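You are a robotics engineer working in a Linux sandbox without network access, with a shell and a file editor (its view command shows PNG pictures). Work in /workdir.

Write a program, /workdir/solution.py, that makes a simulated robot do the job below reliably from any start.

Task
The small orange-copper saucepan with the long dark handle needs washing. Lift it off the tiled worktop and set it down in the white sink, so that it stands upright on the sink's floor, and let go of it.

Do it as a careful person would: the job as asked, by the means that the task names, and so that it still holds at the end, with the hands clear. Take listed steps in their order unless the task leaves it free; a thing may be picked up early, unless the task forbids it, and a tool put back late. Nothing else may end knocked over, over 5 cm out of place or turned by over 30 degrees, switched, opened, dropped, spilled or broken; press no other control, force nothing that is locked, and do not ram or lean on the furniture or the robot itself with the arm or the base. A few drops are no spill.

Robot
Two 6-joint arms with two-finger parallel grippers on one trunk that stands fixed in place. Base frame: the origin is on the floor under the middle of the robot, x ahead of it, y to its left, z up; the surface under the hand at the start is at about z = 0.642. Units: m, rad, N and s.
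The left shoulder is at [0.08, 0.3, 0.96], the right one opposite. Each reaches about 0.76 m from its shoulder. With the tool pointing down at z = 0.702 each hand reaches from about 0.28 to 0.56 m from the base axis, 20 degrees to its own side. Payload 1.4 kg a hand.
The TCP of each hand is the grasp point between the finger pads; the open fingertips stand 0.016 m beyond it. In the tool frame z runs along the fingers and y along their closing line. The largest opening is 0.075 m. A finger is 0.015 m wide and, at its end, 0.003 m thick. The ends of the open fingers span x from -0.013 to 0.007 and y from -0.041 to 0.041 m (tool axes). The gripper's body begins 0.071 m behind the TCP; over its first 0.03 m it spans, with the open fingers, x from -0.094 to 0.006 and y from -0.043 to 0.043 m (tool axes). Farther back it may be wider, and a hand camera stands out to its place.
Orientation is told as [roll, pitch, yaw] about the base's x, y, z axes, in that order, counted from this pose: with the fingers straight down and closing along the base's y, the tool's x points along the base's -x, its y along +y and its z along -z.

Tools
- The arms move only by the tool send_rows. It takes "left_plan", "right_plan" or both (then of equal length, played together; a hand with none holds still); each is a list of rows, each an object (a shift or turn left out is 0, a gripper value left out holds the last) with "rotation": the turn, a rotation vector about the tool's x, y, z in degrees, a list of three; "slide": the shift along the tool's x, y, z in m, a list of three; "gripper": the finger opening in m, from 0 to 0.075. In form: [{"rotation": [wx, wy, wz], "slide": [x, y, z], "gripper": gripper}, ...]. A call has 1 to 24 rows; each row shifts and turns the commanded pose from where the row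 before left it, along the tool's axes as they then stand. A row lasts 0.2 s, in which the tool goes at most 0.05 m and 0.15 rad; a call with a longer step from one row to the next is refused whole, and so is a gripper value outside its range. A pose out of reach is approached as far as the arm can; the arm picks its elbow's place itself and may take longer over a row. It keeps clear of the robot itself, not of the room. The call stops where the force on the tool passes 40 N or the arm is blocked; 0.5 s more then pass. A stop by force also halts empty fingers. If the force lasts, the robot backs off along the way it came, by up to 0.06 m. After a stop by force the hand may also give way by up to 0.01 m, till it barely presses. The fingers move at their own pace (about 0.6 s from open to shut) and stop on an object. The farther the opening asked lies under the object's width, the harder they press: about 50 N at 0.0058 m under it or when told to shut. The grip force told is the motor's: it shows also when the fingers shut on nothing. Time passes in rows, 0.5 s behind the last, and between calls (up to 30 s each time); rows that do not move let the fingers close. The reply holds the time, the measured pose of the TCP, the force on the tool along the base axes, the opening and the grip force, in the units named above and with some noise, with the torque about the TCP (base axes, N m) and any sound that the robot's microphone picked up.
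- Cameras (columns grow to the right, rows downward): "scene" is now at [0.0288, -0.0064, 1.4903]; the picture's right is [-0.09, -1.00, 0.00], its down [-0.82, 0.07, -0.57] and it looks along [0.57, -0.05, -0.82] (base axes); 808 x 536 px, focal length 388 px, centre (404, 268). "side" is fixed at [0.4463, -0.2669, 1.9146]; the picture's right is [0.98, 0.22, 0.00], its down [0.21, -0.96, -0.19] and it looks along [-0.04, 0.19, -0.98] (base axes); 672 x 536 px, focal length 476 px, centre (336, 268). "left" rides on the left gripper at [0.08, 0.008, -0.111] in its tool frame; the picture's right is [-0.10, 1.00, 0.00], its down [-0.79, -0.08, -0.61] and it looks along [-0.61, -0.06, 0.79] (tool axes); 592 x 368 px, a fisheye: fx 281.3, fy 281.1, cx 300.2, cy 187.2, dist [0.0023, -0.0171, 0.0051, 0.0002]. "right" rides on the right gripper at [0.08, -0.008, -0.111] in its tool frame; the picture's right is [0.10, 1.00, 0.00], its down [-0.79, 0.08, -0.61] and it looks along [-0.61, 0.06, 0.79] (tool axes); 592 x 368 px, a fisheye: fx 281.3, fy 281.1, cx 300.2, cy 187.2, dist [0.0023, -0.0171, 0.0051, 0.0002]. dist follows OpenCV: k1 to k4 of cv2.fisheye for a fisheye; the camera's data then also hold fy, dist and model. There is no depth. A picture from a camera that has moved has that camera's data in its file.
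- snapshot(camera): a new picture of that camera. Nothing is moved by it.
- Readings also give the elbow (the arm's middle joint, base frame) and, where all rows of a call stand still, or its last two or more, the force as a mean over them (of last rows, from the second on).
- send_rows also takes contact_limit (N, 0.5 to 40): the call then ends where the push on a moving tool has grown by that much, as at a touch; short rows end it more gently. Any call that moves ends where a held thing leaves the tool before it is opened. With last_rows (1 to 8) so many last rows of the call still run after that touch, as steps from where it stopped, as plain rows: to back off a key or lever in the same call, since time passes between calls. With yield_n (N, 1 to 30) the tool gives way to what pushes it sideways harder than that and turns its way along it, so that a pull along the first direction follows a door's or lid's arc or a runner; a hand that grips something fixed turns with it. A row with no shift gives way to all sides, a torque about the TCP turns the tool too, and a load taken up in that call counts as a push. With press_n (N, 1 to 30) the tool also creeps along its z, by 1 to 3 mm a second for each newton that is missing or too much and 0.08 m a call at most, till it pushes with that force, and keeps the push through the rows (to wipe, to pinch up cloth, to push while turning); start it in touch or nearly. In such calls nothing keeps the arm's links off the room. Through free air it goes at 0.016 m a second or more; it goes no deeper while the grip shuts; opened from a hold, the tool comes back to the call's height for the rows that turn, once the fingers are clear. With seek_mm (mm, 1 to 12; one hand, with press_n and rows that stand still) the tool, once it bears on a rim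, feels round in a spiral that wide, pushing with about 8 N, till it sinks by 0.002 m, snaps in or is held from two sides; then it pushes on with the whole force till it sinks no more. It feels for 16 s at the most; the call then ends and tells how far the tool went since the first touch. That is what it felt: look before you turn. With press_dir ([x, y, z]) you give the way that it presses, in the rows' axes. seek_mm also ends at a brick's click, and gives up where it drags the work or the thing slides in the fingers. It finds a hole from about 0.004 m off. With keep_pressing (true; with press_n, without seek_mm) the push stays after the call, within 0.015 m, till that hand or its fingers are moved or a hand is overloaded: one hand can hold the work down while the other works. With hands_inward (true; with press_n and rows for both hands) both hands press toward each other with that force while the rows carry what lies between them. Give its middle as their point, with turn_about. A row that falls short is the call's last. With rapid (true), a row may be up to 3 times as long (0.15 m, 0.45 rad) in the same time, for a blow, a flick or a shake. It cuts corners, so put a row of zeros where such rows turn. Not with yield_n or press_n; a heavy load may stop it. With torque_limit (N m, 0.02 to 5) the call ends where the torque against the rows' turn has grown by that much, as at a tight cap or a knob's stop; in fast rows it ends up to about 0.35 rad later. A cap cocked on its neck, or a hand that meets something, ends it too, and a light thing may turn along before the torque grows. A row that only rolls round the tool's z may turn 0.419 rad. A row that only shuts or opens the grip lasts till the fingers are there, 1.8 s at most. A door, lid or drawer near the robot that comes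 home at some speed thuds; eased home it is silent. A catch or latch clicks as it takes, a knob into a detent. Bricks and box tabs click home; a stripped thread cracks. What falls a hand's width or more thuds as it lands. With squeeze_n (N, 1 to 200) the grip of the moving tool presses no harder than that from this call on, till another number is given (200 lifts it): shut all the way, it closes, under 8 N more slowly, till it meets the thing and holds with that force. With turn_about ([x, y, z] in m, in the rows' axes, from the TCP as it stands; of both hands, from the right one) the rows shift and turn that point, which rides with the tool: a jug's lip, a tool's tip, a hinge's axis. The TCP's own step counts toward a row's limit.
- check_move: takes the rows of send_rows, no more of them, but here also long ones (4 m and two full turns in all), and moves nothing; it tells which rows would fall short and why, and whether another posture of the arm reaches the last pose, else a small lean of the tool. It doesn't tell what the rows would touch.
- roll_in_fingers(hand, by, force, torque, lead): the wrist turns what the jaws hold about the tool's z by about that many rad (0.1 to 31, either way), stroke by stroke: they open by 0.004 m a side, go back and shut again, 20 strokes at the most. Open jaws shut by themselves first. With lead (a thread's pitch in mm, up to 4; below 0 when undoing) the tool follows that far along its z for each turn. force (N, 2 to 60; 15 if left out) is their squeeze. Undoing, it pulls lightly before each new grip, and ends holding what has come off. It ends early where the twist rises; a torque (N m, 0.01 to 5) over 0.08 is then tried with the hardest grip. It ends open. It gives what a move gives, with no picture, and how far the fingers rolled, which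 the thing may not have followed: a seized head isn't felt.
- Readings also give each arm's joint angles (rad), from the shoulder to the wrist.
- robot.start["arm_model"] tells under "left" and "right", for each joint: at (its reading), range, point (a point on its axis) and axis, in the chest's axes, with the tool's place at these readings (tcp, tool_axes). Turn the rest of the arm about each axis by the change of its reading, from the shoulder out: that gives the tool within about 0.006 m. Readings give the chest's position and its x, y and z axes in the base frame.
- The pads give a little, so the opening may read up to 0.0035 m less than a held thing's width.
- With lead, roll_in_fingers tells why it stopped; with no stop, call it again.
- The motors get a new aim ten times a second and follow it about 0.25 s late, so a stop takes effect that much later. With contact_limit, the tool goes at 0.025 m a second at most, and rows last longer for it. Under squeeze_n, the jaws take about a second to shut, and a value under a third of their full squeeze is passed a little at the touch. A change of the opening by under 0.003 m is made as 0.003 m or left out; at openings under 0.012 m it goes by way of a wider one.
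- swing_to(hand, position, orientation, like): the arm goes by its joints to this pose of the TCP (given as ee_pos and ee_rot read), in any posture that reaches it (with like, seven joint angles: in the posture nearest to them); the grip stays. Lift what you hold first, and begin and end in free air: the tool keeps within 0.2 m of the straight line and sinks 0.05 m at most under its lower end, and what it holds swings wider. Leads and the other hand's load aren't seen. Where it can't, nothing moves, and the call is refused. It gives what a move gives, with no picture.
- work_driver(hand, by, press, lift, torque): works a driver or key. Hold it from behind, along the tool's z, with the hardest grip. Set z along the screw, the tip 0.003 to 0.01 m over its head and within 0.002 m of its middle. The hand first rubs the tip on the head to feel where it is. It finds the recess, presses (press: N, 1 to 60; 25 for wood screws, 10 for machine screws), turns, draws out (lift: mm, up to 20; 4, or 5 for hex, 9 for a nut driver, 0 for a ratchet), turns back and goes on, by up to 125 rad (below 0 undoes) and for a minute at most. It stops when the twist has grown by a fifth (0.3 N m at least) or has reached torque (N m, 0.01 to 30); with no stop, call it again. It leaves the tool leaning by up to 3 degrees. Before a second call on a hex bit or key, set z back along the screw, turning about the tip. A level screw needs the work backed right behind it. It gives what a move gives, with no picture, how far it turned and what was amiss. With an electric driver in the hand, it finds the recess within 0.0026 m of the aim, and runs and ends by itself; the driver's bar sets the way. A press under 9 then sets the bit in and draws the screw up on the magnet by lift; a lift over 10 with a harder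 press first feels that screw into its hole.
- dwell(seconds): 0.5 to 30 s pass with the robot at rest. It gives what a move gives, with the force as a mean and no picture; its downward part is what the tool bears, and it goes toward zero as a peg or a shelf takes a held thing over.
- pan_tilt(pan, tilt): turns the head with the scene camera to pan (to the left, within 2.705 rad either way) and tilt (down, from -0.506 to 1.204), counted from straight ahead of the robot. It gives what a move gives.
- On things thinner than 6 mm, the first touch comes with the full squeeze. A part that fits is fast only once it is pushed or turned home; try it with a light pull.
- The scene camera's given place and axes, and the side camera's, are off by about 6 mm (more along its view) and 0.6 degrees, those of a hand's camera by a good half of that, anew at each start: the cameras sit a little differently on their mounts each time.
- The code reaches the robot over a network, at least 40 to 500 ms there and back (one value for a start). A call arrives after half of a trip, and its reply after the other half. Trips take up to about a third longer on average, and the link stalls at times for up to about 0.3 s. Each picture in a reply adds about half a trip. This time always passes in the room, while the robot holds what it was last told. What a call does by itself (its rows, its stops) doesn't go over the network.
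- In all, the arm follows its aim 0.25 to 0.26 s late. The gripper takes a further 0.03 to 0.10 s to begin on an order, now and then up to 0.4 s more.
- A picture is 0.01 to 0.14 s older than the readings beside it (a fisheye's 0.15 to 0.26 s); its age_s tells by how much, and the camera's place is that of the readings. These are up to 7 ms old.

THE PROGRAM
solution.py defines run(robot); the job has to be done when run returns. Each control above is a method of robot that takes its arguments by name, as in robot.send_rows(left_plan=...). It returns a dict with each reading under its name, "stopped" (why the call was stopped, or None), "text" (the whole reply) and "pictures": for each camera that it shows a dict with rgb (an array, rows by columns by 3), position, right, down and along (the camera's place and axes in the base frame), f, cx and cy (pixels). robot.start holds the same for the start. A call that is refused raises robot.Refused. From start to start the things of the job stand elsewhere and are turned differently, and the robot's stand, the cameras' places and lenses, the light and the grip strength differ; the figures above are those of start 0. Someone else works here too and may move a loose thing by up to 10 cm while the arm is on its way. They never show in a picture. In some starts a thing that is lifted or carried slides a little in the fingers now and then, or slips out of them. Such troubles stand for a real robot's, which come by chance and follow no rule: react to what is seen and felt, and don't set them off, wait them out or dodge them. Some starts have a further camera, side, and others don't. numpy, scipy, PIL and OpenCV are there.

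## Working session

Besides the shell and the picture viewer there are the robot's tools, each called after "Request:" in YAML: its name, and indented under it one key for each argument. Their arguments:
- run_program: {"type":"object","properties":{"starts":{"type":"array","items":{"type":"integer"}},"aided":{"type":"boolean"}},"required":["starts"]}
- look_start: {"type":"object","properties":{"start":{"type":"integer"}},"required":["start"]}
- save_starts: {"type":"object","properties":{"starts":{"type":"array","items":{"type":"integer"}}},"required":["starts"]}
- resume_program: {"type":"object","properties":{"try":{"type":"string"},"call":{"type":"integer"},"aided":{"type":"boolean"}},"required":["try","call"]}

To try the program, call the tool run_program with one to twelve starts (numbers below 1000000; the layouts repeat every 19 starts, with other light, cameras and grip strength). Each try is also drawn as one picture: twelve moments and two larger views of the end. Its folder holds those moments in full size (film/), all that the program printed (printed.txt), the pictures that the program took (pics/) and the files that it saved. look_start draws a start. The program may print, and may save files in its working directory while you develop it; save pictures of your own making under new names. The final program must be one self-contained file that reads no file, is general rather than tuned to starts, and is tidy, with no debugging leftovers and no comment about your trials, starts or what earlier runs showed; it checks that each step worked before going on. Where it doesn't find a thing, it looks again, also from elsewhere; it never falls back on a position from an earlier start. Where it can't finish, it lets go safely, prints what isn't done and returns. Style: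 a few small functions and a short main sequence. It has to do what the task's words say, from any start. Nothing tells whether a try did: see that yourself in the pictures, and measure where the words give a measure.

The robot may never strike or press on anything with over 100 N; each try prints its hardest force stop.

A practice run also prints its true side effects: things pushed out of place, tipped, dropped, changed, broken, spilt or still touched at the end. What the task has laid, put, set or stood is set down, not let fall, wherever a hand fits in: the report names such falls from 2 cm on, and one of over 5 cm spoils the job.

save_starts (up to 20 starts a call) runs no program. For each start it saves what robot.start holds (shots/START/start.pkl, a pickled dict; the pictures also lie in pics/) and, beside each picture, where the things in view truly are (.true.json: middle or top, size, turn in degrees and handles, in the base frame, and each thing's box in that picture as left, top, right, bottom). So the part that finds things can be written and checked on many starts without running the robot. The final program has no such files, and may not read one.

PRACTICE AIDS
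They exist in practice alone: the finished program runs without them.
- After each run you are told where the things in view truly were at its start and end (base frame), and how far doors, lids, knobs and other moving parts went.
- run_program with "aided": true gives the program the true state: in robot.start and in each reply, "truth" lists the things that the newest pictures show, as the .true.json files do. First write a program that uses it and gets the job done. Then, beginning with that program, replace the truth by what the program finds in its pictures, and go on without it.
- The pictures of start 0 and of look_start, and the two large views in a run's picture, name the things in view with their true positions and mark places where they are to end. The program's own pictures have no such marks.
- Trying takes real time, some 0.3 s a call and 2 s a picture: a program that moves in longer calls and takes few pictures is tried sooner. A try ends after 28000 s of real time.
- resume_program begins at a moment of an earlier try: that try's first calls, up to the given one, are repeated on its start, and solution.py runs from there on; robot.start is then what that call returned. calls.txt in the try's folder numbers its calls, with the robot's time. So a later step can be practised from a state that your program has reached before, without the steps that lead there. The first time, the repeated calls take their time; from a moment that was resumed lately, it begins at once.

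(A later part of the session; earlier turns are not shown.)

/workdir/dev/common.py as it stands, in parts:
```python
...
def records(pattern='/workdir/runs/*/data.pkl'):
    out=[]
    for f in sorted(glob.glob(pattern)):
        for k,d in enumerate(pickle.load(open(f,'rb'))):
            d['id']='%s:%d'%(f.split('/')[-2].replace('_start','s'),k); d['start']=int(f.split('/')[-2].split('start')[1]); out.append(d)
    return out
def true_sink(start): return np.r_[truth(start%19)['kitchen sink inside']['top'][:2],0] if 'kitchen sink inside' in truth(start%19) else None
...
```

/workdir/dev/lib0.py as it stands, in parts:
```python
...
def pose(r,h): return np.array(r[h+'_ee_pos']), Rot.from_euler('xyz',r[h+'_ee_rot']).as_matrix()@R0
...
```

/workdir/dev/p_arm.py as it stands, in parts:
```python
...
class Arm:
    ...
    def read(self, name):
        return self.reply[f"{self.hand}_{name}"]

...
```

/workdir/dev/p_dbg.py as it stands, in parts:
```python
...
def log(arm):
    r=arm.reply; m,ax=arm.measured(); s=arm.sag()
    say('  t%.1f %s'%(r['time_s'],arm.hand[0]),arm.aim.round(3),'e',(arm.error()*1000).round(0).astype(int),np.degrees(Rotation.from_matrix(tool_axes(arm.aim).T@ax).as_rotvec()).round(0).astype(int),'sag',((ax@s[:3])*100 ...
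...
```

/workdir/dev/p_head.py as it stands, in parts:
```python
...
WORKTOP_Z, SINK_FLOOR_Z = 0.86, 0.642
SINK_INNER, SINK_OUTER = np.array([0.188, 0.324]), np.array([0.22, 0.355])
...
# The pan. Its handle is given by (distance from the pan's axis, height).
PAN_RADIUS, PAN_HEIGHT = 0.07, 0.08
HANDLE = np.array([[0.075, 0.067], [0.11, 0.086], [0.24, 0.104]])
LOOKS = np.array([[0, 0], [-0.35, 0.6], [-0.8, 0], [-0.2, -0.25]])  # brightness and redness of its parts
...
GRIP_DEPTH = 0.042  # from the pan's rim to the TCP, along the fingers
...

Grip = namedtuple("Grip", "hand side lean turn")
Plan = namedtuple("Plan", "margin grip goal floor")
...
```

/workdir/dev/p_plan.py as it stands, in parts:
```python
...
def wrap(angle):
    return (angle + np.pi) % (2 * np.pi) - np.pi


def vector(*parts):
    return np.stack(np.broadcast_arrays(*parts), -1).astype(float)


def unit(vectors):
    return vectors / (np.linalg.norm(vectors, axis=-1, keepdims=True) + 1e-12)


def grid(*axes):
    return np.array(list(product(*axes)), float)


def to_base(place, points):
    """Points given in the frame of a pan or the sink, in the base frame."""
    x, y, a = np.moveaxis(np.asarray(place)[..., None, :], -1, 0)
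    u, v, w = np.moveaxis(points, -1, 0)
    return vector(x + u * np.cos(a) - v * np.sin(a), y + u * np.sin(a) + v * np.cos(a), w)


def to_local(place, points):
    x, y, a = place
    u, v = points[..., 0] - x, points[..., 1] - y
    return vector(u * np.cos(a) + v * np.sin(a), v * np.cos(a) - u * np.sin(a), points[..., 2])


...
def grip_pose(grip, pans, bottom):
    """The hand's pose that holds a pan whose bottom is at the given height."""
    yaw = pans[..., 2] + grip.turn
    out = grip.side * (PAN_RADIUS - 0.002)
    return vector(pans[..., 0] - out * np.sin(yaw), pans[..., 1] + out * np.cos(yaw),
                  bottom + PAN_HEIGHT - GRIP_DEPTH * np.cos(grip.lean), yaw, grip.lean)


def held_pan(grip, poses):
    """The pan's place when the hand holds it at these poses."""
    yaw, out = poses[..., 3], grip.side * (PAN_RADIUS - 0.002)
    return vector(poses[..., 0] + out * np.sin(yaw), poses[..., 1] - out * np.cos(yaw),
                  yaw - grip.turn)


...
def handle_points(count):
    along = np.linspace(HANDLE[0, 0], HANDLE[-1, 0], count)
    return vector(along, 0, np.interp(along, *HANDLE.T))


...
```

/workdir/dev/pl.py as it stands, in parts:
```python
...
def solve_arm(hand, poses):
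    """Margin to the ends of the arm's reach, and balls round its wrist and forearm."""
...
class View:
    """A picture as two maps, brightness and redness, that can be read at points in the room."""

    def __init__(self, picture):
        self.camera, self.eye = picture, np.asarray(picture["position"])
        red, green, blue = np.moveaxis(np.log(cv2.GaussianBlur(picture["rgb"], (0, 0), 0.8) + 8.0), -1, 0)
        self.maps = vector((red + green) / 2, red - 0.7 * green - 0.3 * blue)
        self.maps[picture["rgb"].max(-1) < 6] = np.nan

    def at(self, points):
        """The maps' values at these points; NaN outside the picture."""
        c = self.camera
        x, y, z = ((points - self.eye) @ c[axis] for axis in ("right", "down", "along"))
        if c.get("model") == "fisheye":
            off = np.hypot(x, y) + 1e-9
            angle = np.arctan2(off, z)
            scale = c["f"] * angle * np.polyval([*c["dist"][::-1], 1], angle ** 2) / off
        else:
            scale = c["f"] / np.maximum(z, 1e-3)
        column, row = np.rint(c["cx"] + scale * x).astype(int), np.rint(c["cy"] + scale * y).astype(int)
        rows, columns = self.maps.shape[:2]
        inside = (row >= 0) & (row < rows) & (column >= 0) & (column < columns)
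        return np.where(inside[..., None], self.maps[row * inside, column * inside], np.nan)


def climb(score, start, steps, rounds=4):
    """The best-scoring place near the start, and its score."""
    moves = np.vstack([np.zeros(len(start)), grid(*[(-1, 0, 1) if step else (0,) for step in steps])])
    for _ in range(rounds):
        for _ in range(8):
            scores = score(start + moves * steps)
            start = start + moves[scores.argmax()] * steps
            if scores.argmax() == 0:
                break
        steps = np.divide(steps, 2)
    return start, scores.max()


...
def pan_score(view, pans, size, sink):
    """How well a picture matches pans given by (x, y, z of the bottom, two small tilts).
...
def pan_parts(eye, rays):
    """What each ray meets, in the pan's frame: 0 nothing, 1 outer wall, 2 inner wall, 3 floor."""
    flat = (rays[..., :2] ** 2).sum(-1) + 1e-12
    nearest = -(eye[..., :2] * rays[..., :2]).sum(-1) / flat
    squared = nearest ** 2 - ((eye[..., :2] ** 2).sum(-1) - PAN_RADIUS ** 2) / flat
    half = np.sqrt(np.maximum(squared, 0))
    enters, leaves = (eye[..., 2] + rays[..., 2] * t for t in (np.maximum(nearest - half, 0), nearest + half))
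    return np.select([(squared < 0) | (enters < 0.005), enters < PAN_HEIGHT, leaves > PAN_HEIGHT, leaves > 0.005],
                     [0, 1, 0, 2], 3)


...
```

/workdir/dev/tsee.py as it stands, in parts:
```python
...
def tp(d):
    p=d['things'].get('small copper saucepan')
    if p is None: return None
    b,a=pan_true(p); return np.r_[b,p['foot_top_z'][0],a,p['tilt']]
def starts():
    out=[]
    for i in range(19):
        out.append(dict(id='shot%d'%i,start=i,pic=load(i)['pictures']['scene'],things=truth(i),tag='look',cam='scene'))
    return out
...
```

Request:
run_program:
  starts: [0]
  aided: true

```text
start 0: the program ran to its end; ended at 12 s after 10 calls; force stops 1, the hardest at 69 N; side effects: sink tap spout was changed; picture: runs/008_start0/film.png
truly, at the start (base frame, m): small copper saucepan middle [0.424, 0.213, 0.915], turned -130.0 degrees; kitchen sink inside top [0.518, -0.25, 0.642], turned -90.0 degrees; toaster browning dial middle [0.542, 0.47, 0.898], turned to 100.0 degrees (shut 0.0, open 250.0); odds and ends drawer middle [0.473, 0.439, 0.68], slid to 0.0 (shut 0.0, open 0.328); toaster cancel button middle [0.545, 0.53, 0.898], slid to -0.0 (shut 0.0, open 0.002); second cold tap middle [0.795, -0.34, 0.976], turned to 0.0 degrees (shut 0.0, open 85.0); toaster lever middle [0.651, 0.5, 0.986], slid to -0.0 (shut 0.0, open 0.076); second tap spout middle [0.717, -0.25, 1.142], turned to 0.0 degrees (shut 0.0, open 60.0); toaster middle [0.682, 0.5, 0.955], turned -90.0 degrees; second hot tap middle [0.795, -0.16, 0.976], turned to 0.0 degrees (shut 0.0, open 85.0)
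truly, at the end (base frame, m): small copper saucepan middle [0.424, 0.213, 0.915], turned -130.0 degrees; kitchen sink inside top [0.518, -0.25, 0.642], turned -90.0 degrees; toaster browning dial middle [0.542, 0.47, 0.898], turned to 100.0 degrees (shut 0.0, open 250.0); odds and ends drawer middle [0.473, 0.439, 0.68], slid to 0.0 (shut 0.0, open 0.328); second tap spout middle [0.719, -0.234, 1.142], turned to -12.2 degrees (shut 0.0, open 60.0); toaster cancel button middle [0.545, 0.53, 0.898], slid to -0.0 (shut 0.0, open 0.002); second cold tap middle [0.795, -0.34, 0.976], turned to 0.0 degrees (shut 0.0, open 85.0); second hot tap middle [0.795, -0.16, 0.976], turned to 0.0 degrees (shut 0.0, open 85.0); toaster lever middle [0.651, 0.5, 0.986], slid to -0.0 (shut 0.0, open 0.076); toaster middle [0.682, 0.5, 0.955], turned -90.0 degrees
truly, parts that move: toaster browning dial turns from 0 (shut) to 250 (open) degrees: 100 at the start, 100 to 100 on the way, 100 at the end; odds and ends drawer slides from 0 (shut) to 328 (open) mm: 0 at the start, 0 to 0 on the way, 0 at the end; toaster cancel button slides from 0 (shut) to 2 (open) mm: -0 at the start, -0 to -0 on the way, -0 at the end; second cold tap turns from 0 (shut) to 85 (open) degrees: 0 at the start, 0 to 0 on the way, 0 at the end; toaster lever slides from 0 (shut) to 76 (open) mm: -0 at the start, -0 to -0 on the way, -0 at the end; second tap spout turns from 0 (shut) to 60 (open) degrees: 0 at the start, -12.2 to 0 on the way, -12.2 at the end; second hot tap turns from 0 (shut) to 85 (open) degrees: 0 at the start, 0 to 0 on the way, 0 at the end
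right hand would fall short: row 4, 5, 6, 7, 8 (row 4: the arm can't take that pose from this posture; short by 0.029 m and 0.0 rad; no clear posture reaches the last pose from here)
forward 8x4cm [ 0.546 -0.293  1.019  0.15   0.384] stopped in row 5 (right hand): the force on the tool passed its limit at 69 N (the readings are from after the stop); the commanded pose is now the measured one ["right hand out of reach, approached as far as the arm can: row 4 (row 4: the arm can't take that pose from this posture; short by 0.029 m and 0.0 rad)", 'stopped in row 5 (right hand): the force on the tool passed its limit at 69 N (the readings are from after the stop); the commanded pose is now the measured one']
still [ 0.539 -0.292  1.013  0.12   0.347] None []
grip [ 0.534 -0.293  1.013  0.117  0.341] None []
back 3x4cm [ 0.417 -0.308  1.034  0.105  0.353] None []
still [ 0.416 -0.307  1.034  0.105  0.351] None []
forward 8x4cm [ 0.56  -0.297  1.026  0.113  0.441] None ['right hand out of reach, approached as far as the arm can: row 4 (row 4: joint 4 at its end (1 is at the shoulder); short by 0.029 m and 0.0 rad)']
back 3x4cm [ 0.426 -0.31   1.026  0.103  0.325] None []
dict_keys([])
```

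```bash
cd /workdir/dev; python3 - <<'E'
from pl import *
for p in [[.534,-.048,.679,.698,.611],[.534,-.048,.99,.698,.611],[.534,-.048,1.02,.698,.611],[.552,-.054,1.0,.679,.541],[.552,-.054,1.02,.679,.541],[.53,-.3,1,0,.45],[.57,-.3,1,0,.45],[.581,-.3,1,0,.45],[.61,-.3,1,0,.45],[.536,-.307,1.03,.105,.351],[.547,-.307,1.03,.105,.351],[.576,-.307,1.03,.105,.351]]:
    print(p,solve_arm('right',np.array(p))[0].round(4))
E
sed -n 44,54p ../runs/007_start28/log.txt | cut -c1-200; grep -n "reach" -B3 ../runs/007_start31/log.txt ../runs/007_start24/log.txt | cut -c1-170
```

```text
[0.534, -0.048, 0.679, 0.698, 0.611] 0.184
[0.534, -0.048, 0.99, 0.698, 0.611] 0.0511
[0.534, -0.048, 1.02, 0.698, 0.611] 0.0187
[0.552, -0.054, 1.0, 0.679, 0.541] -0.0152
[0.552, -0.054, 1.02, 0.679, 0.541] -0.0365
[0.53, -0.3, 1, 0, 0.45] 0.0796
[0.57, -0.3, 1, 0, 0.45] 0.0135
[0.581, -0.3, 1, 0, 0.45] -0.0051
[0.61, -0.3, 1, 0, 0.45] -0.0546
[0.536, -0.307, 1.03, 0.105, 0.351] -0.0355
[0.547, -0.307, 1.03, 0.105, 0.351] -0.0305
[0.576, -0.307, 1.03, 0.105, 0.351] -0.0755
  t87.6 r [ 0.534 -0.048  0.695  0.698  0.611] e [-6 -2 -4] [0 0 0] sag [42 12 35] [ 5 -8 -4] Fz -4.8 gap 0.0063 51.8 PAN [ 0.567 -0.095] -83 tilt 2 foot 0.646 dh -0.001  
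  t89.7 r [ 0.534 -0.048  0.687  0.698  0.611] e [-12  -3  -2] [-2  2  1] sag [12  3  2] [ 2 -2 -1] Fz -0.1 gap 0.0061 51.2 PAN [ 0.563 -0.096] -83 tilt 0 foot 0.640 dh -0.001  
  t90.7 r [ 0.534 -0.048  0.679  0.698  0.611] e [-12  -2   5] [-2  2  1] sag [12  2 -5] [ 2 -2 -1] Fz 5.4 gap 0.0061 51.9 PAN [ 0.563 -0.096] -83 tilt 0 foot 0.642 dh 0.000  
  t92.7 r [ 0.534 -0.048  0.679  0.698  0.611] e [-13  -1   5] [-2  2  1] sag [13  1 -5] [ 2 -2 -1] Fz -0.5 gap 0.0751 0.0 PAN [ 0.563 -0.096] -83 tilt 0 foot 0.642 dh 0.000  ["right hand out of reach
  t95.1 r [ 0.504 -0.074  0.783  0.698  0.611] e [ 9 -2  0] [-2  2  1] sag [-9  2  0] [ 2 -2 -1] Fz -2.3 gap 0.0751 0.2 PAN [ 0.563 -0.096] -83 tilt 0 foot 0.642 dh 0.000  
    released right PAN [ 0.563 -0.096] -83 tilt 0 foot 0.642 dh 0.000
  t97.5 r [ 0.534 -0.048  0.971  0.698  0.611] e [20 -4  5] [-2  2  1] sag [-20   4  -5] [ 2 -2 -1] Fz -0.2 gap 0.0751 0.1 PAN [ 0.563 -0.096] -83 tilt 0 foot 0.642 dh 0.000  
  t98.8 r [ 0.534 -0.048  1.02   0.698  0.611] e [ 18  -6 -34] [-2  4  1] sag [-18   6  34] [ 2 -4 -1] Fz 0.4 gap 0.0751 0.1 PAN [ 0.563 -0.096] -83 tilt 0 foot 0.642 dh 0.000  ["right hand out of rea
TROUBLE the right arm stopped: out of reach
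  t100.0 r [ 0.552 -0.054  0.986  0.679  0.541] e [2 1 0] [-3 -1  0] sag [-2 -1  0] [0 1 0] Fz -0.9 gap 0.0751 0.1 PAN [ 0.563 -0.096] -83 tilt 0 foot 0.642 dh 0.000  
  t101.0 r [ 0.552 -0.054  1.02   0.679  0.541] e [  2   2 -22] [ 0 -1  0] sag [-2 -2 22] [0 1 0] Fz 1.2 gap 0.0751 0.0 PAN [ 0.563 -0.096] -83 tilt 0 foot 0.642 dh 0.000  ["right hand out of reach, a
../runs/007_start31/log.txt-60-  t108.3 r [ 0.53  -0.134  0.783  1.222  0.611] e [ 1  7 -4] [0 0 1] sag [-1 -7  4] [ 0  0 -1] Fz -3.2 gap 0.0744 0.0 PAN [ 0.596 -0.121] -
../runs/007_start31/log.txt-61-    released right PAN [ 0.596 -0.121] -92 tilt 0 foot 0.642 dh 0.000
../runs/007_start31/log.txt-62-  t110.6 r [ 0.544 -0.097  0.971  1.222  0.611] e [0 2 8] [ 0 -1  0] sag [ 0 -2 -8] [0 1 0] Fz -3.9 gap 0.0744 0.0 PAN [ 0.596 -0.121] -92 
../runs/007_start31/log.txt:63:  t112.0 r [ 0.544 -0.097  1.02   1.222  0.611] e [ 5  3 -1] [ 2 -3 -1] sag [-5 -3  1] [-2  3  1] Fz -3.3 gap 0.0744 0.1 PAN [ 0.596 -0.121
../runs/007_start31/log.txt:64:TROUBLE the right arm stopped: out of reach
--
../runs/007_start24/log.txt-59-  t112.9 r [ 0.571 -0.086  0.787  0.349  0.785] e [ 1  0 -5] [0 0 1] sag [-1  0  5] [ 0  0 -1] Fz -2.4 gap 0.0749 0.0 PAN [ 0.632 -0.134] -
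../runs/007_start24/log.txt-60-    released right PAN [ 0.632 -0.134] -96 tilt 0 foot 0.642 dh 0.000
../runs/007_start24/log.txt-61-  t115.2 r [ 0.625 -0.066  0.975  0.349  0.785] e [1 0 5] [0 0 1] sag [-1  0 -5] [ 0  0 -1] Fz -3.1 gap 0.0749 0.1 PAN [ 0.632 -0.134] -96 
../runs/007_start24/log.txt:62:  t116.7 r [ 0.625 -0.066  1.02   0.349  0.785] e [-2 -1 -5] [ 0 -1  1] sag [2 1 5] [ 0  1 -1] Fz -1.0 gap 0.0749 0.0 PAN [ 0.632 -0.134] -
../runs/007_start24/log.txt:63:TROUBLE the right arm stopped: out of reach
```

```bash
cd /workdir/dev; python3 - <<'E'
h=open('p_head.py').read()
h=h.replace("PAN_RADIUS, PAN_HEIGHT = 0.07, 0.08\n","PAN_RADIUS, WALL_RADIUS, PAN_HEIGHT = 0.07, 0.0665, 0.078\n"); open('p_head.py','w').write(h)
p=open('p_plan.py').read().replace("grip.side * (PAN_RADIUS - 0.002)","grip.side * WALL_RADIUS"); open('p_plan.py','w').write(p)
p=open('p_see.py').read().replace("PAN_RADIUS ** 2","WALL_RADIUS ** 2"); open('p_see.py','w').write(p)
E
cat p_head.py p_plan.py p_see.py > pl.py; cat > tin.py <<'E'
from tsee import *
for d in [d for d in records(sys.argv[1] if len(sys.argv)>1 else '/workdir/runs/*/data.pkl') if d['tag'] in('low','up')]:
    v=View(d['pic']); S=true_sink(d['start']); g=Grip(**d['extra'][0]); r=d['read']; h=d['cam']
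    turn=Rotation.from_euler('xyz',r[h+'_ee_rot']); yaw,pitch,_=turn.as_euler('ZYX'); pose=np.r_[r[h+'_ee_pos'],yaw,-pitch]
    c0=np.r_[held_pan(g,pose)[:2],pose[2]+GRIP_DEPTH*np.cos(g.lean)-PAN_HEIGHT]
    P=np.pad(c0+grid(*[np.arange(-.024,.025,.012)]*3),((0,0),(0,2))); c=pan_score(v,P,20,S); k=c.argmax()
    p,f=climb(lambda q:pan_score(v,q,30,S),P[k],[.005,.005,.005,.05,.05],3)
    R=Rotation.from_rotvec([p[3],p[4],0]); q=R.inv().apply(pose[:3]-p[:3]); q=to_local([0,0,yaw],q)
    print('%-10s %-3s %s L%d'%(d['id'],d['tag'],h[0],np.degrees(g.lean).round()),'tcp fwd %3.0f lateral %3.0f depth %3.0f (nom %.0f)'%(q[0]*1000,q[1]*1000*g.side,(PAN_HEIGHT-q[2])*1000,GRIP_DEPTH*np.cos(g.lean)*1000),'tilt',np.degrees(to_local([0,0,yaw],np.r_[p[3:],0])[:2]).round(),'%.2f'%f,'gap',r[h+'_finger_gap'],'true tilt',tp(d)[4])
E
python3 tin.py
```

```text
Traceback (most recent call last):
  File "/workdir/dev/tin.py", line 4, in <module>
    turn=Rotation.from_euler('xyz',r[h+'_ee_rot']); yaw,pitch,_=turn.as_euler('ZYX'); pose=np.r_[r[h+'_ee_pos'],yaw,-pitch]
                                   ~^^^^^^^^^^^^^
KeyError: 'left_ee_rot'
```

```bash
cd /workdir/dev; cat >> tsee.py <<'E'
def tool_pose(pic,h):
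    s=1 if h=='left' else -1
    C=np.array([[-.10*s,1,0],[-.79,-.08*s,-.61],[-.61,-.06*s,.79]]).T; W=np.array([pic['right'],pic['down'],pic['along']]).T
    A=Rotation.from_matrix(W@np.linalg.inv(C)).as_matrix(); yaw,pitch,_=Rotation.from_matrix(A@np.diag([-1,1,-1])).as_euler('ZYX')
    return np.r_[pic['position']-A@[.08,.008*s,-.111],yaw,-pitch]
E
python3 - <<'E'
s=open('/workdir/dev/tin.py').read()
s=s.replace("turn=Rotation.from_euler('xyz',r[h+'_ee_rot']); yaw,pitch,_=turn.as_euler('ZYX'); pose=np.r_[r[h+'_ee_pos'],yaw,-pitch]","pose=tool_pose(d['pic'],h); yaw=pose[3]").replace(",'gap',r[h+'_finger_gap']","")
open('/workdir/dev/tin.py','w').write(s)
E
python3 tin.py
```

```text
007s22:4   low l L25 tcp fwd  -9 lateral  78 depth  25 (nom 38) tilt [4. 2.] 0.80 true tilt 0.0
007s22:5   up  l L25 tcp fwd  -8 lateral  69 depth  23 (nom 38) tilt [-3.  6.] 0.78 true tilt 6.0
007s22:8   low r L45 tcp fwd -20 lateral  57 depth  35 (nom 30) tilt [-1. -0.] 0.71 true tilt 0.0
007s22:9   up  r L45 tcp fwd  -3 lateral  61 depth  33 (nom 30) tilt [-2. -3.] 0.71 true tilt 2.0
007s24:4   low l L25 tcp fwd -12 lateral  72 depth  34 (nom 38) tilt [0. 0.] 0.70 true tilt 0.0
007s24:5   up  l L25 tcp fwd  -4 lateral  72 depth  35 (nom 38) tilt [2. 3.] 0.78 true tilt 2.0
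007s24:9   low r L45 tcp fwd -14 lateral  58 depth  32 (nom 30) tilt [-4. -2.] 0.76 true tilt 1.0
007s24:10  up  r L45 tcp fwd   3 lateral  58 depth  33 (nom 30) tilt [ 3. -1.] 0.64 true tilt 9.0
007s26:2   low r L45 tcp fwd   4 lateral  55 depth  32 (nom 30) tilt [-1. -3.] 0.68 true tilt 0.0
007s26:3   up  r L45 tcp fwd   3 lateral  65 depth  21 (nom 30) tilt [ 1. -9.] 0.78 true tilt 8.0
007s28:2   low l L35 tcp fwd   5 lateral  66 depth  26 (nom 34) tilt [4. 2.] 0.76 true tilt 0.0
007s28:3   up  l L35 tcp fwd   3 lateral  69 depth  26 (nom 34) tilt [1. 1.] 0.81 true tilt 4.0
007s28:7   low r L35 tcp fwd   6 lateral  75 depth  22 (nom 34) tilt [1. 3.] 0.69 true tilt 0.0
007s28:8   up  r L35 tcp fwd  -6 lateral  68 depth  22 (nom 34) tilt [-0.  3.] 0.72 true tilt 1.0
007s29:2   low l L25 tcp fwd   1 lateral  62 depth  37 (nom 38) tilt [ 1. -4.] 0.77 true tilt 0.0
007s29:3   up  l L25 tcp fwd  -5 lateral  68 depth  37 (nom 38) tilt [-3. -5.] 0.75 true tilt 2.0
007s29:7   low r L35 tcp fwd   2 lateral  64 depth  40 (nom 34) tilt [ 3. -1.] 0.59 true tilt 0.0
007s29:8   up  r L35 tcp fwd   2 lateral  67 depth  39 (nom 34) tilt [-5.  2.] 0.73 true tilt 5.0
007s30:2   low l L25 tcp fwd -16 lateral  68 depth  47 (nom 38) tilt [ 4. -1.] 0.74 true tilt 0.0
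007s30:3   up  l L25 tcp fwd  -3 lateral  70 depth  46 (nom 38) tilt [ 3. -0.] 0.73 true tilt 1.0
007s30:7   low r L35 tcp fwd -17 lateral  92 depth  21 (nom 34) tilt [-1.  4.] 0.64 true tilt 0.0
007s30:8   up  r L35 tcp fwd  -2 lateral  66 depth  26 (nom 34) tilt [-1.  2.] 0.69 true tilt 0.0
007s31:4   low l L25 tcp fwd  -9 lateral  70 depth  23 (nom 38) tilt [ 1. -2.] 0.71 true tilt 0.0
007s31:5   up  l L25 tcp fwd  -8 lateral  67 depth  25 (nom 38) tilt [4. 1.] 0.75 true tilt 3.0
007s31:9   low r L35 tcp fwd  -8 lateral  61 depth  30 (nom 34) tilt [ 3. -3.] 0.61 true tilt 0.0
007s31:10  up  r L35 tcp fwd   2 lateral  63 depth  36 (nom 34) tilt [-3. -2.] 0.78 true tilt 6.0
```

```bash
cd /workdir/dev; cat > p_see.py <<'E'


# ---------------------------------------------------------------- seeing

class View:
    """A picture as two maps, brightness and redness, that can be read at points in the room."""

    def __init__(self, picture):
        self.camera, self.eye = picture, np.asarray(picture["position"])
        red, green, blue = np.log(cv2.GaussianBlur(picture["rgb"], (0, 0), 0.8) + 8.0).transpose(2, 0, 1)
        self.maps = vector((red + green) / 2, red - 0.7 * green - 0.3 * blue)

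    def at(self, points):
        """The maps' values at these points; NaN outside the picture."""
        camera, (rows, columns) = self.camera, self.maps.shape[:2]
        x, y, z = ((points - self.eye) @ camera[axis] for axis in ("right", "down", "along"))
        if camera.get("model") == "fisheye":
            off = np.hypot(x, y) + 1e-9
            angle = np.minimum(np.arctan2(off, z), 1.5)
            scale = camera["f"] * angle * np.polyval([*camera["dist"][::-1], 1], angle ** 2) / off
        else:
            scale = camera["f"] / np.maximum(z, 1e-3)
        column, row = np.rint([camera["cx"] + scale * x, camera["cy"] + scale * y]).astype(int)
        inside = (row >= 0) & (row < rows) & (column >= 0) & (column < columns)
        return np.where(inside[..., None], self.maps[row * inside, column * inside], np.nan)


def climb(score, start, steps):
    """The best-scoring place near the start, and its score."""
    moves = np.vstack([0 * start, grid(*[(-1, 0, 1)] * len(start))]) * steps
    for scale in (1, 0.5, 0.25):
        for _ in range(6):
            scores = score(start + scale * moves)
            start = start + scale * moves[scores.argmax()]
            if scores.argmax() == 0:
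                break
    return start, scores.max()


def sink_score(view, sinks, gap):
    """How much paler the rim is than what lies beside it: to its left, right and back."""
    along = np.linspace(-0.85, 0.85, 30)
    outline = np.vstack([vector(along, 1), vector(along, -1), vector(1, along)])
    rim, beside = (view.at(to_base(sinks, vector(*(outline * (SINK_OUTER + out)).T, WORKTOP_Z)))
                   for out in (-gap, gap))
    paler = np.nan_to_num(np.tanh((rim - beside) @ [1, -10]))
    sides = paler.reshape(len(sinks), 3, -1).mean(-1)
    return (sides.mean(-1) + sides.min(-1)) / 2


def fit_sink(view):
    """The sink's place, or None."""
    sinks = grid(np.arange(0.35, 0.8, 0.015), np.arange(-0.65, 0.15, 0.015), np.linspace(-0.3, 0.3, 13))
    start = sinks[sink_score(view, sinks, 0.016).argmax()]
    sink, score = climb(lambda near: sink_score(view, near, 0.007), start, [0.008, 0.008, 0.02])
    return sink if score > PLAIN else None


def pan_parts(eye, rays):
    """What each ray meets, in the pan's frame: 0 nothing, 1 outer wall, 2 inner wall, 3 floor."""
    flat = (rays[..., :2] ** 2).sum(-1) + 1e-12
    nearest = -(eye[..., :2] * rays[..., :2]).sum(-1) / flat
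    squared = nearest ** 2 - ((eye[..., :2] ** 2).sum(-1) - WALL_RADIUS ** 2) / flat
    half = np.sqrt(np.maximum(squared, 0))
    enters, leaves = eye[..., 2] + rays[..., 2] * np.maximum([nearest - half, nearest + half], 0)
    return np.select([(squared < 0) | (enters < 0.005), enters < PAN_HEIGHT,
                      leaves > PAN_HEIGHT, leaves > 0.005], [0, 1, 0, 2], 3)


def pan_score(view, bodies, size):
    """How well the picture matches pans given by the middle of the bottom and two small tilts.

    A square of size x size rays is cast at each pan. Wherever two of them meet different
    parts of it, the picture should change between them the way those parts' looks do.
    """
    turns = Rotation.from_rotvec(vector(*bodies[:, 3:].T, 0)).as_matrix()
    sight = (bodies[:, :3] + turns[..., 2] * PAN_HEIGHT / 2 - view.eye)[:, None, None]
    across = unit(np.cross(sight, view.camera["down"]))
    spread = np.linspace(-0.115, 0.115, size)[:, None]
    rays = sight + spread[:, None] * across + spread * unit(np.cross(sight, across))
    eye = ((view.eye - bodies[:, :3])[:, None] @ turns)[:, None]
    seen, due = view.at(view.eye + rays), LOOKS[pan_parts(eye, rays @ turns[:, None])]
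    total = count = 0
    for lag, axis in product((1, size // 10), (1, 2)):
        change, expected = (a[:, lag:] - a[:, :-lag] for a in (seen.swapaxes(1, axis), due.swapaxes(1, axis)))
        agreement = np.tanh(3 * (change * unit(expected)).sum(-1))
        total += np.nansum(agreement, (1, 2)) / lag
        count += (expected.any(-1) * np.where(np.isnan(agreement), 0.3, 1)).sum((1, 2)) / lag
    return total / np.maximum(count, 1)


def fit_body(view, places):
    """The middle of the pan's bottom, if it is seen upright at or near one of these places."""
    bodies = np.pad(places, [(0, 0), (0, 2)])
    start = bodies[pan_score(view, bodies, 20).argmax()]
    body, score = climb(lambda near: pan_score(view, near, 30), start, [0.005] * 3 + [0.05] * 2)
    if score < PLAIN or np.hypot(*body[3:]) > UPRIGHT:
        return None
    return body[:3] + Rotation.from_rotvec([*body[3:], 0]).apply([0, 0, 0.05]) - [0, 0, 0.05]


def fit_handle(view, body):
    """The direction in which a dark rod leaves the pan's body, or None."""
    pans = vector(*body[:2], np.radians(np.arange(-180, 180, 1.5)))
    rod, left, right = (view.at(to_base(pans, handle_points(18)[1:] + [0, side, body[2]]))
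                        for side in (0, 0.017, -0.017))
    darker = np.minimum((left - rod).sum(-1), (right - rod).sum(-1))
    scores = np.nan_to_num(np.tanh(darker / 0.4)).mean(-1)
    return pans[scores.argmax(), 2] if scores.max() > PLAIN else None
E
python3 - <<'E'
h=open('/workdir/dev/p_head.py').read()
h=h.replace("Grip = namedtuple","PLAIN = 0.45  # the score from which a thing counts as seen\nUPRIGHT = np.radians(15)  # the most tilt, the camera's own error included\n\nGrip = namedtuple")
open('/workdir/dev/p_head.py','w').write(h)
E
cat p_head.py p_plan.py p_see.py > pl.py; cat > tscene.py <<'E'
from tsee import *; import pl
last={}
c0=pl.climb
def c1(*a): last['r']=c0(*a); return last['r']
pl.climb=c1
D=[d for d in records(*sys.argv[1:2]) if d['cam']=='scene']+(starts() if len(sys.argv)<2 else [])
for d in D:
    v=View(d['pic']); S=true_sink(d['start']); s=fit_sink(v); s,sc=last['r']
    T=tp(d); t=time.time()
    top=to_base(S,grid(np.arange(-.24,.3,.012),np.arange(.33,1.0,.012),[WORKTOP_Z])); low=to_base(S,grid(np.arange(-.12,.121,.012),np.arange(-.26,.26,.012),[SINK_FLOOR_Z]))
    P=np.vstack([top,low]); b=fit_body(v,P); p,f=last['r']; t=time.time()-t
    if T is None: print(d['id'],'no truth',b,f); continue
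    fit_body(v,P[np.linalg.norm(P-T[:3],axis=1)>.1]); f2=last['r'][1]
    a=fit_handle(v,b) if b is not None else None
    print('%-10s sink'%d['id'],((s-S)*[1000,1000,57.3]).round().astype(int),'%.2f'%sc,'| pan',b is not None and ((b-T[:3])*1000).round().astype(int),np.degrees(p[3:]).round().astype(int),'%.2f/%.2f'%(f,f2),'handle',a is not None and round(np.degrees(wrap(a-T[3]))),'z %.2f'%T[2],'t %.1f'%t)
E
python3 tscene.py
```

```text
007s22:0   sink [-4  2 -1] 0.64 | pan [ 13  -5 -16] [ 4 -3] 0.71/0.31 handle -1 z 0.86 t 1.6
007s22:2   sink [-4  2 -1] 0.65 | pan [ 12  -4 -16] [-1 -5] 0.72/0.30 handle -2 z 0.86 t 1.8
007s22:6   sink [ 0  2 -1] 0.65 | pan [ 20   1 -30] [-1 -4] 0.71/0.31 handle -2 z 0.86 t 1.7
007s22:10  sink [-4  2 -1] 0.65 | pan False [ 0 -1] 0.27/0.27 handle False z 0.58 t 1.2
007s24:0   sink [0 3 0] 0.83 | pan [-2  5 -9] [ 2 -4] 0.73/0.37 handle 2 z 0.86 t 1.3
007s24:2   sink [5 3 0] 0.83 | pan [-10   3   4] [ 1 -2] 0.75/0.37 handle 2 z 0.86 t 1.3
007s24:7   sink [1 1 1] 0.84 | pan [-3  6 -5] [ 0 -4] 0.73/0.37 handle 0 z 0.86 t 1.1
007s24:12  sink [0 3 0] 0.83 | pan [  2   3 -10] [-1 -1] 0.64/0.40 handle 0 z 0.64 t 1.1
007s26:0   sink [ 3 -4  0] 0.84 | pan [-1  0 -5] [-1 -2] 0.74/0.29 handle 0 z 0.86 t 1.2
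007s26:5   sink [-1 -4  1] 0.85 | pan [-2 -2 -3] [-2  1] 0.68/0.29 handle 0 z 0.64 t 1.1
007s28:0   sink [4 5 0] 0.83 | pan [ 1 -1  1] [2 0] 0.69/0.39 handle 0 z 0.86 t 1.2
007s28:5   sink [6 5 1] 0.84 | pan [  6   9 -13] [ 0 -5] 0.69/0.39 handle -1 z 0.86 t 1.2
007s29:0   sink [-9  3  0] 0.84 | pan [-9  2 -4] [ 2 -2] 0.77/0.39 handle -2 z 0.86 t 1.4
007s29:5   sink [-10   3   0] 0.85 | pan [-11   2   2] [ 1 -1] 0.72/0.40 handle 0 z 0.86 t 1.1
007s29:10  sink [-10   3   0] 0.85 | pan [-10   3  -4] [-1 -2] 0.67/0.34 handle -2 z 0.64 t 1.1
007s30:0   sink [-14   1   1] 0.86 | pan [-11   5  -8] [-1 -3] 0.80/0.41 handle -1 z 0.86 t 1.1
007s30:5   sink [-14   1   1] 0.85 | pan [-10   3  -9] [-1 -2] 0.76/0.41 handle -2 z 0.86 t 1.1
007s30:10  sink [-14   1   1] 0.85 | pan [-21   3   1] [-1  0] 0.71/0.36 handle 1 z 0.64 t 1.1
007s31:0   sink [-8  6  0] 0.82 | pan [-12   5   5] [ 0 -2] 0.79/0.29 handle 0 z 0.86 t 1.1
007s31:2   sink [-8  8  0] 0.82 | pan [-3  7 -4] [ 1 -2] 0.76/0.39 handle -1 z 0.86 t 1.1
007s31:7   sink [-8 10  1] 0.84 | pan [-7  9  0] [ 0 -3] 0.75/0.23 handle -2 z 0.86 t 0.9
007s31:12  sink [-10   8   1] 0.82 | pan [-12  11   1] [-1  0] 0.65/0.39 handle -1 z 0.64 t 1.0
shot0      sink [ 29  99 -14] 0.23 | pan [ 22   4 -25] [ 0 -4] 0.62/0.43 handle 0 z 0.86 t 1.5
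shot1      sink [ 21 306  -1] 0.32 | pan [6 5 2] [ 1 -2] 0.82/0.37 handle -2 z 0.86 t 1.1
shot2      sink [-24 267  13] 0.26 | pan [-2  9  0] [ 4 -1] 0.61/0.35 handle 0 z 0.86 t 1.0
shot3      sink [ 16 300  -1] 0.30 | pan [ 1  1 -3] [ 3 -3] 0.72/0.29 handle 1 z 0.86 t 1.1
shot4      sink [13  7  1] 0.42 | pan [-3  8 -6] [-1 -4] 0.79/0.44 handle 1 z 0.86 t 0.9
shot5      sink [ 18 257  -6] 0.24 | pan [ 6  2 -3] [ 1 -4] 0.76/0.28 handle False z 0.86 t 1.5
shot6      sink [ 38 295  -2] 0.33 | pan [15 -7  5] [-1 -4] 0.69/0.30 handle -1 z 0.86 t 1.1
shot7      sink [ 16 133  -1] 0.26 | pan [13 -1 -3] [-1 -3] 0.75/0.28 handle -2 z 0.86 t 1.0
shot8      sink [0 0 1] 0.45 | pan [-9 -4 -3] [-4 -4] 0.75/0.42 handle 0 z 0.86 t 1.1
shot9      sink [-14 264  -7] 0.28 | pan [ -2  10 -18] [ 1 -2] 0.68/0.40 handle 1 z 0.86 t 1.4
shot10     sink [  1 239  -1] 0.31 | pan False [ 2 -1] 0.42/0.43 handle False z 0.86 t 1.3
shot11     sink [28  5  1] 0.28 | pan [2 7 7] [ 1 -2] 0.78/0.42 handle 0 z 0.86 t 1.2
shot12     sink [-11 280   5] 0.31 | pan [-12  -3   7] [-1 -1] 0.76/0.41 handle -1 z 0.86 t 1.0
shot13     sink [ 5 -9  0] 0.34 | pan [ -8 -12  -1] [ 1 -1] 0.79/0.31 handle -2 z 0.86 t 1.2
shot14     sink [ 20 185  15] 0.30 | pan [-6  5  4] [ 2 -1] 0.79/0.29 handle 1 z 0.86 t 1.0
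shot15     sink [ 22 303   1] 0.27 | pan [6 6 0] [-1 -4] 0.76/0.36 handle -2 z 0.86 t 0.9
shot16     sink [ 7 -2 -1] 0.48 | pan [14 -2 -6] [ 1 -1] 0.74/0.41 handle -2 z 0.86 t 1.2
shot17     sink [-48 318  13] 0.26 | pan [  4   2 -16] [ 3 -1] 0.76/0.37 handle 0 z 0.86 t 1.2
shot18     sink [ 20 320  -4] 0.20 | pan [ 1  7 -6] [-1 -2] 0.79/0.36 handle -2 z 0.86 t 1.2
```

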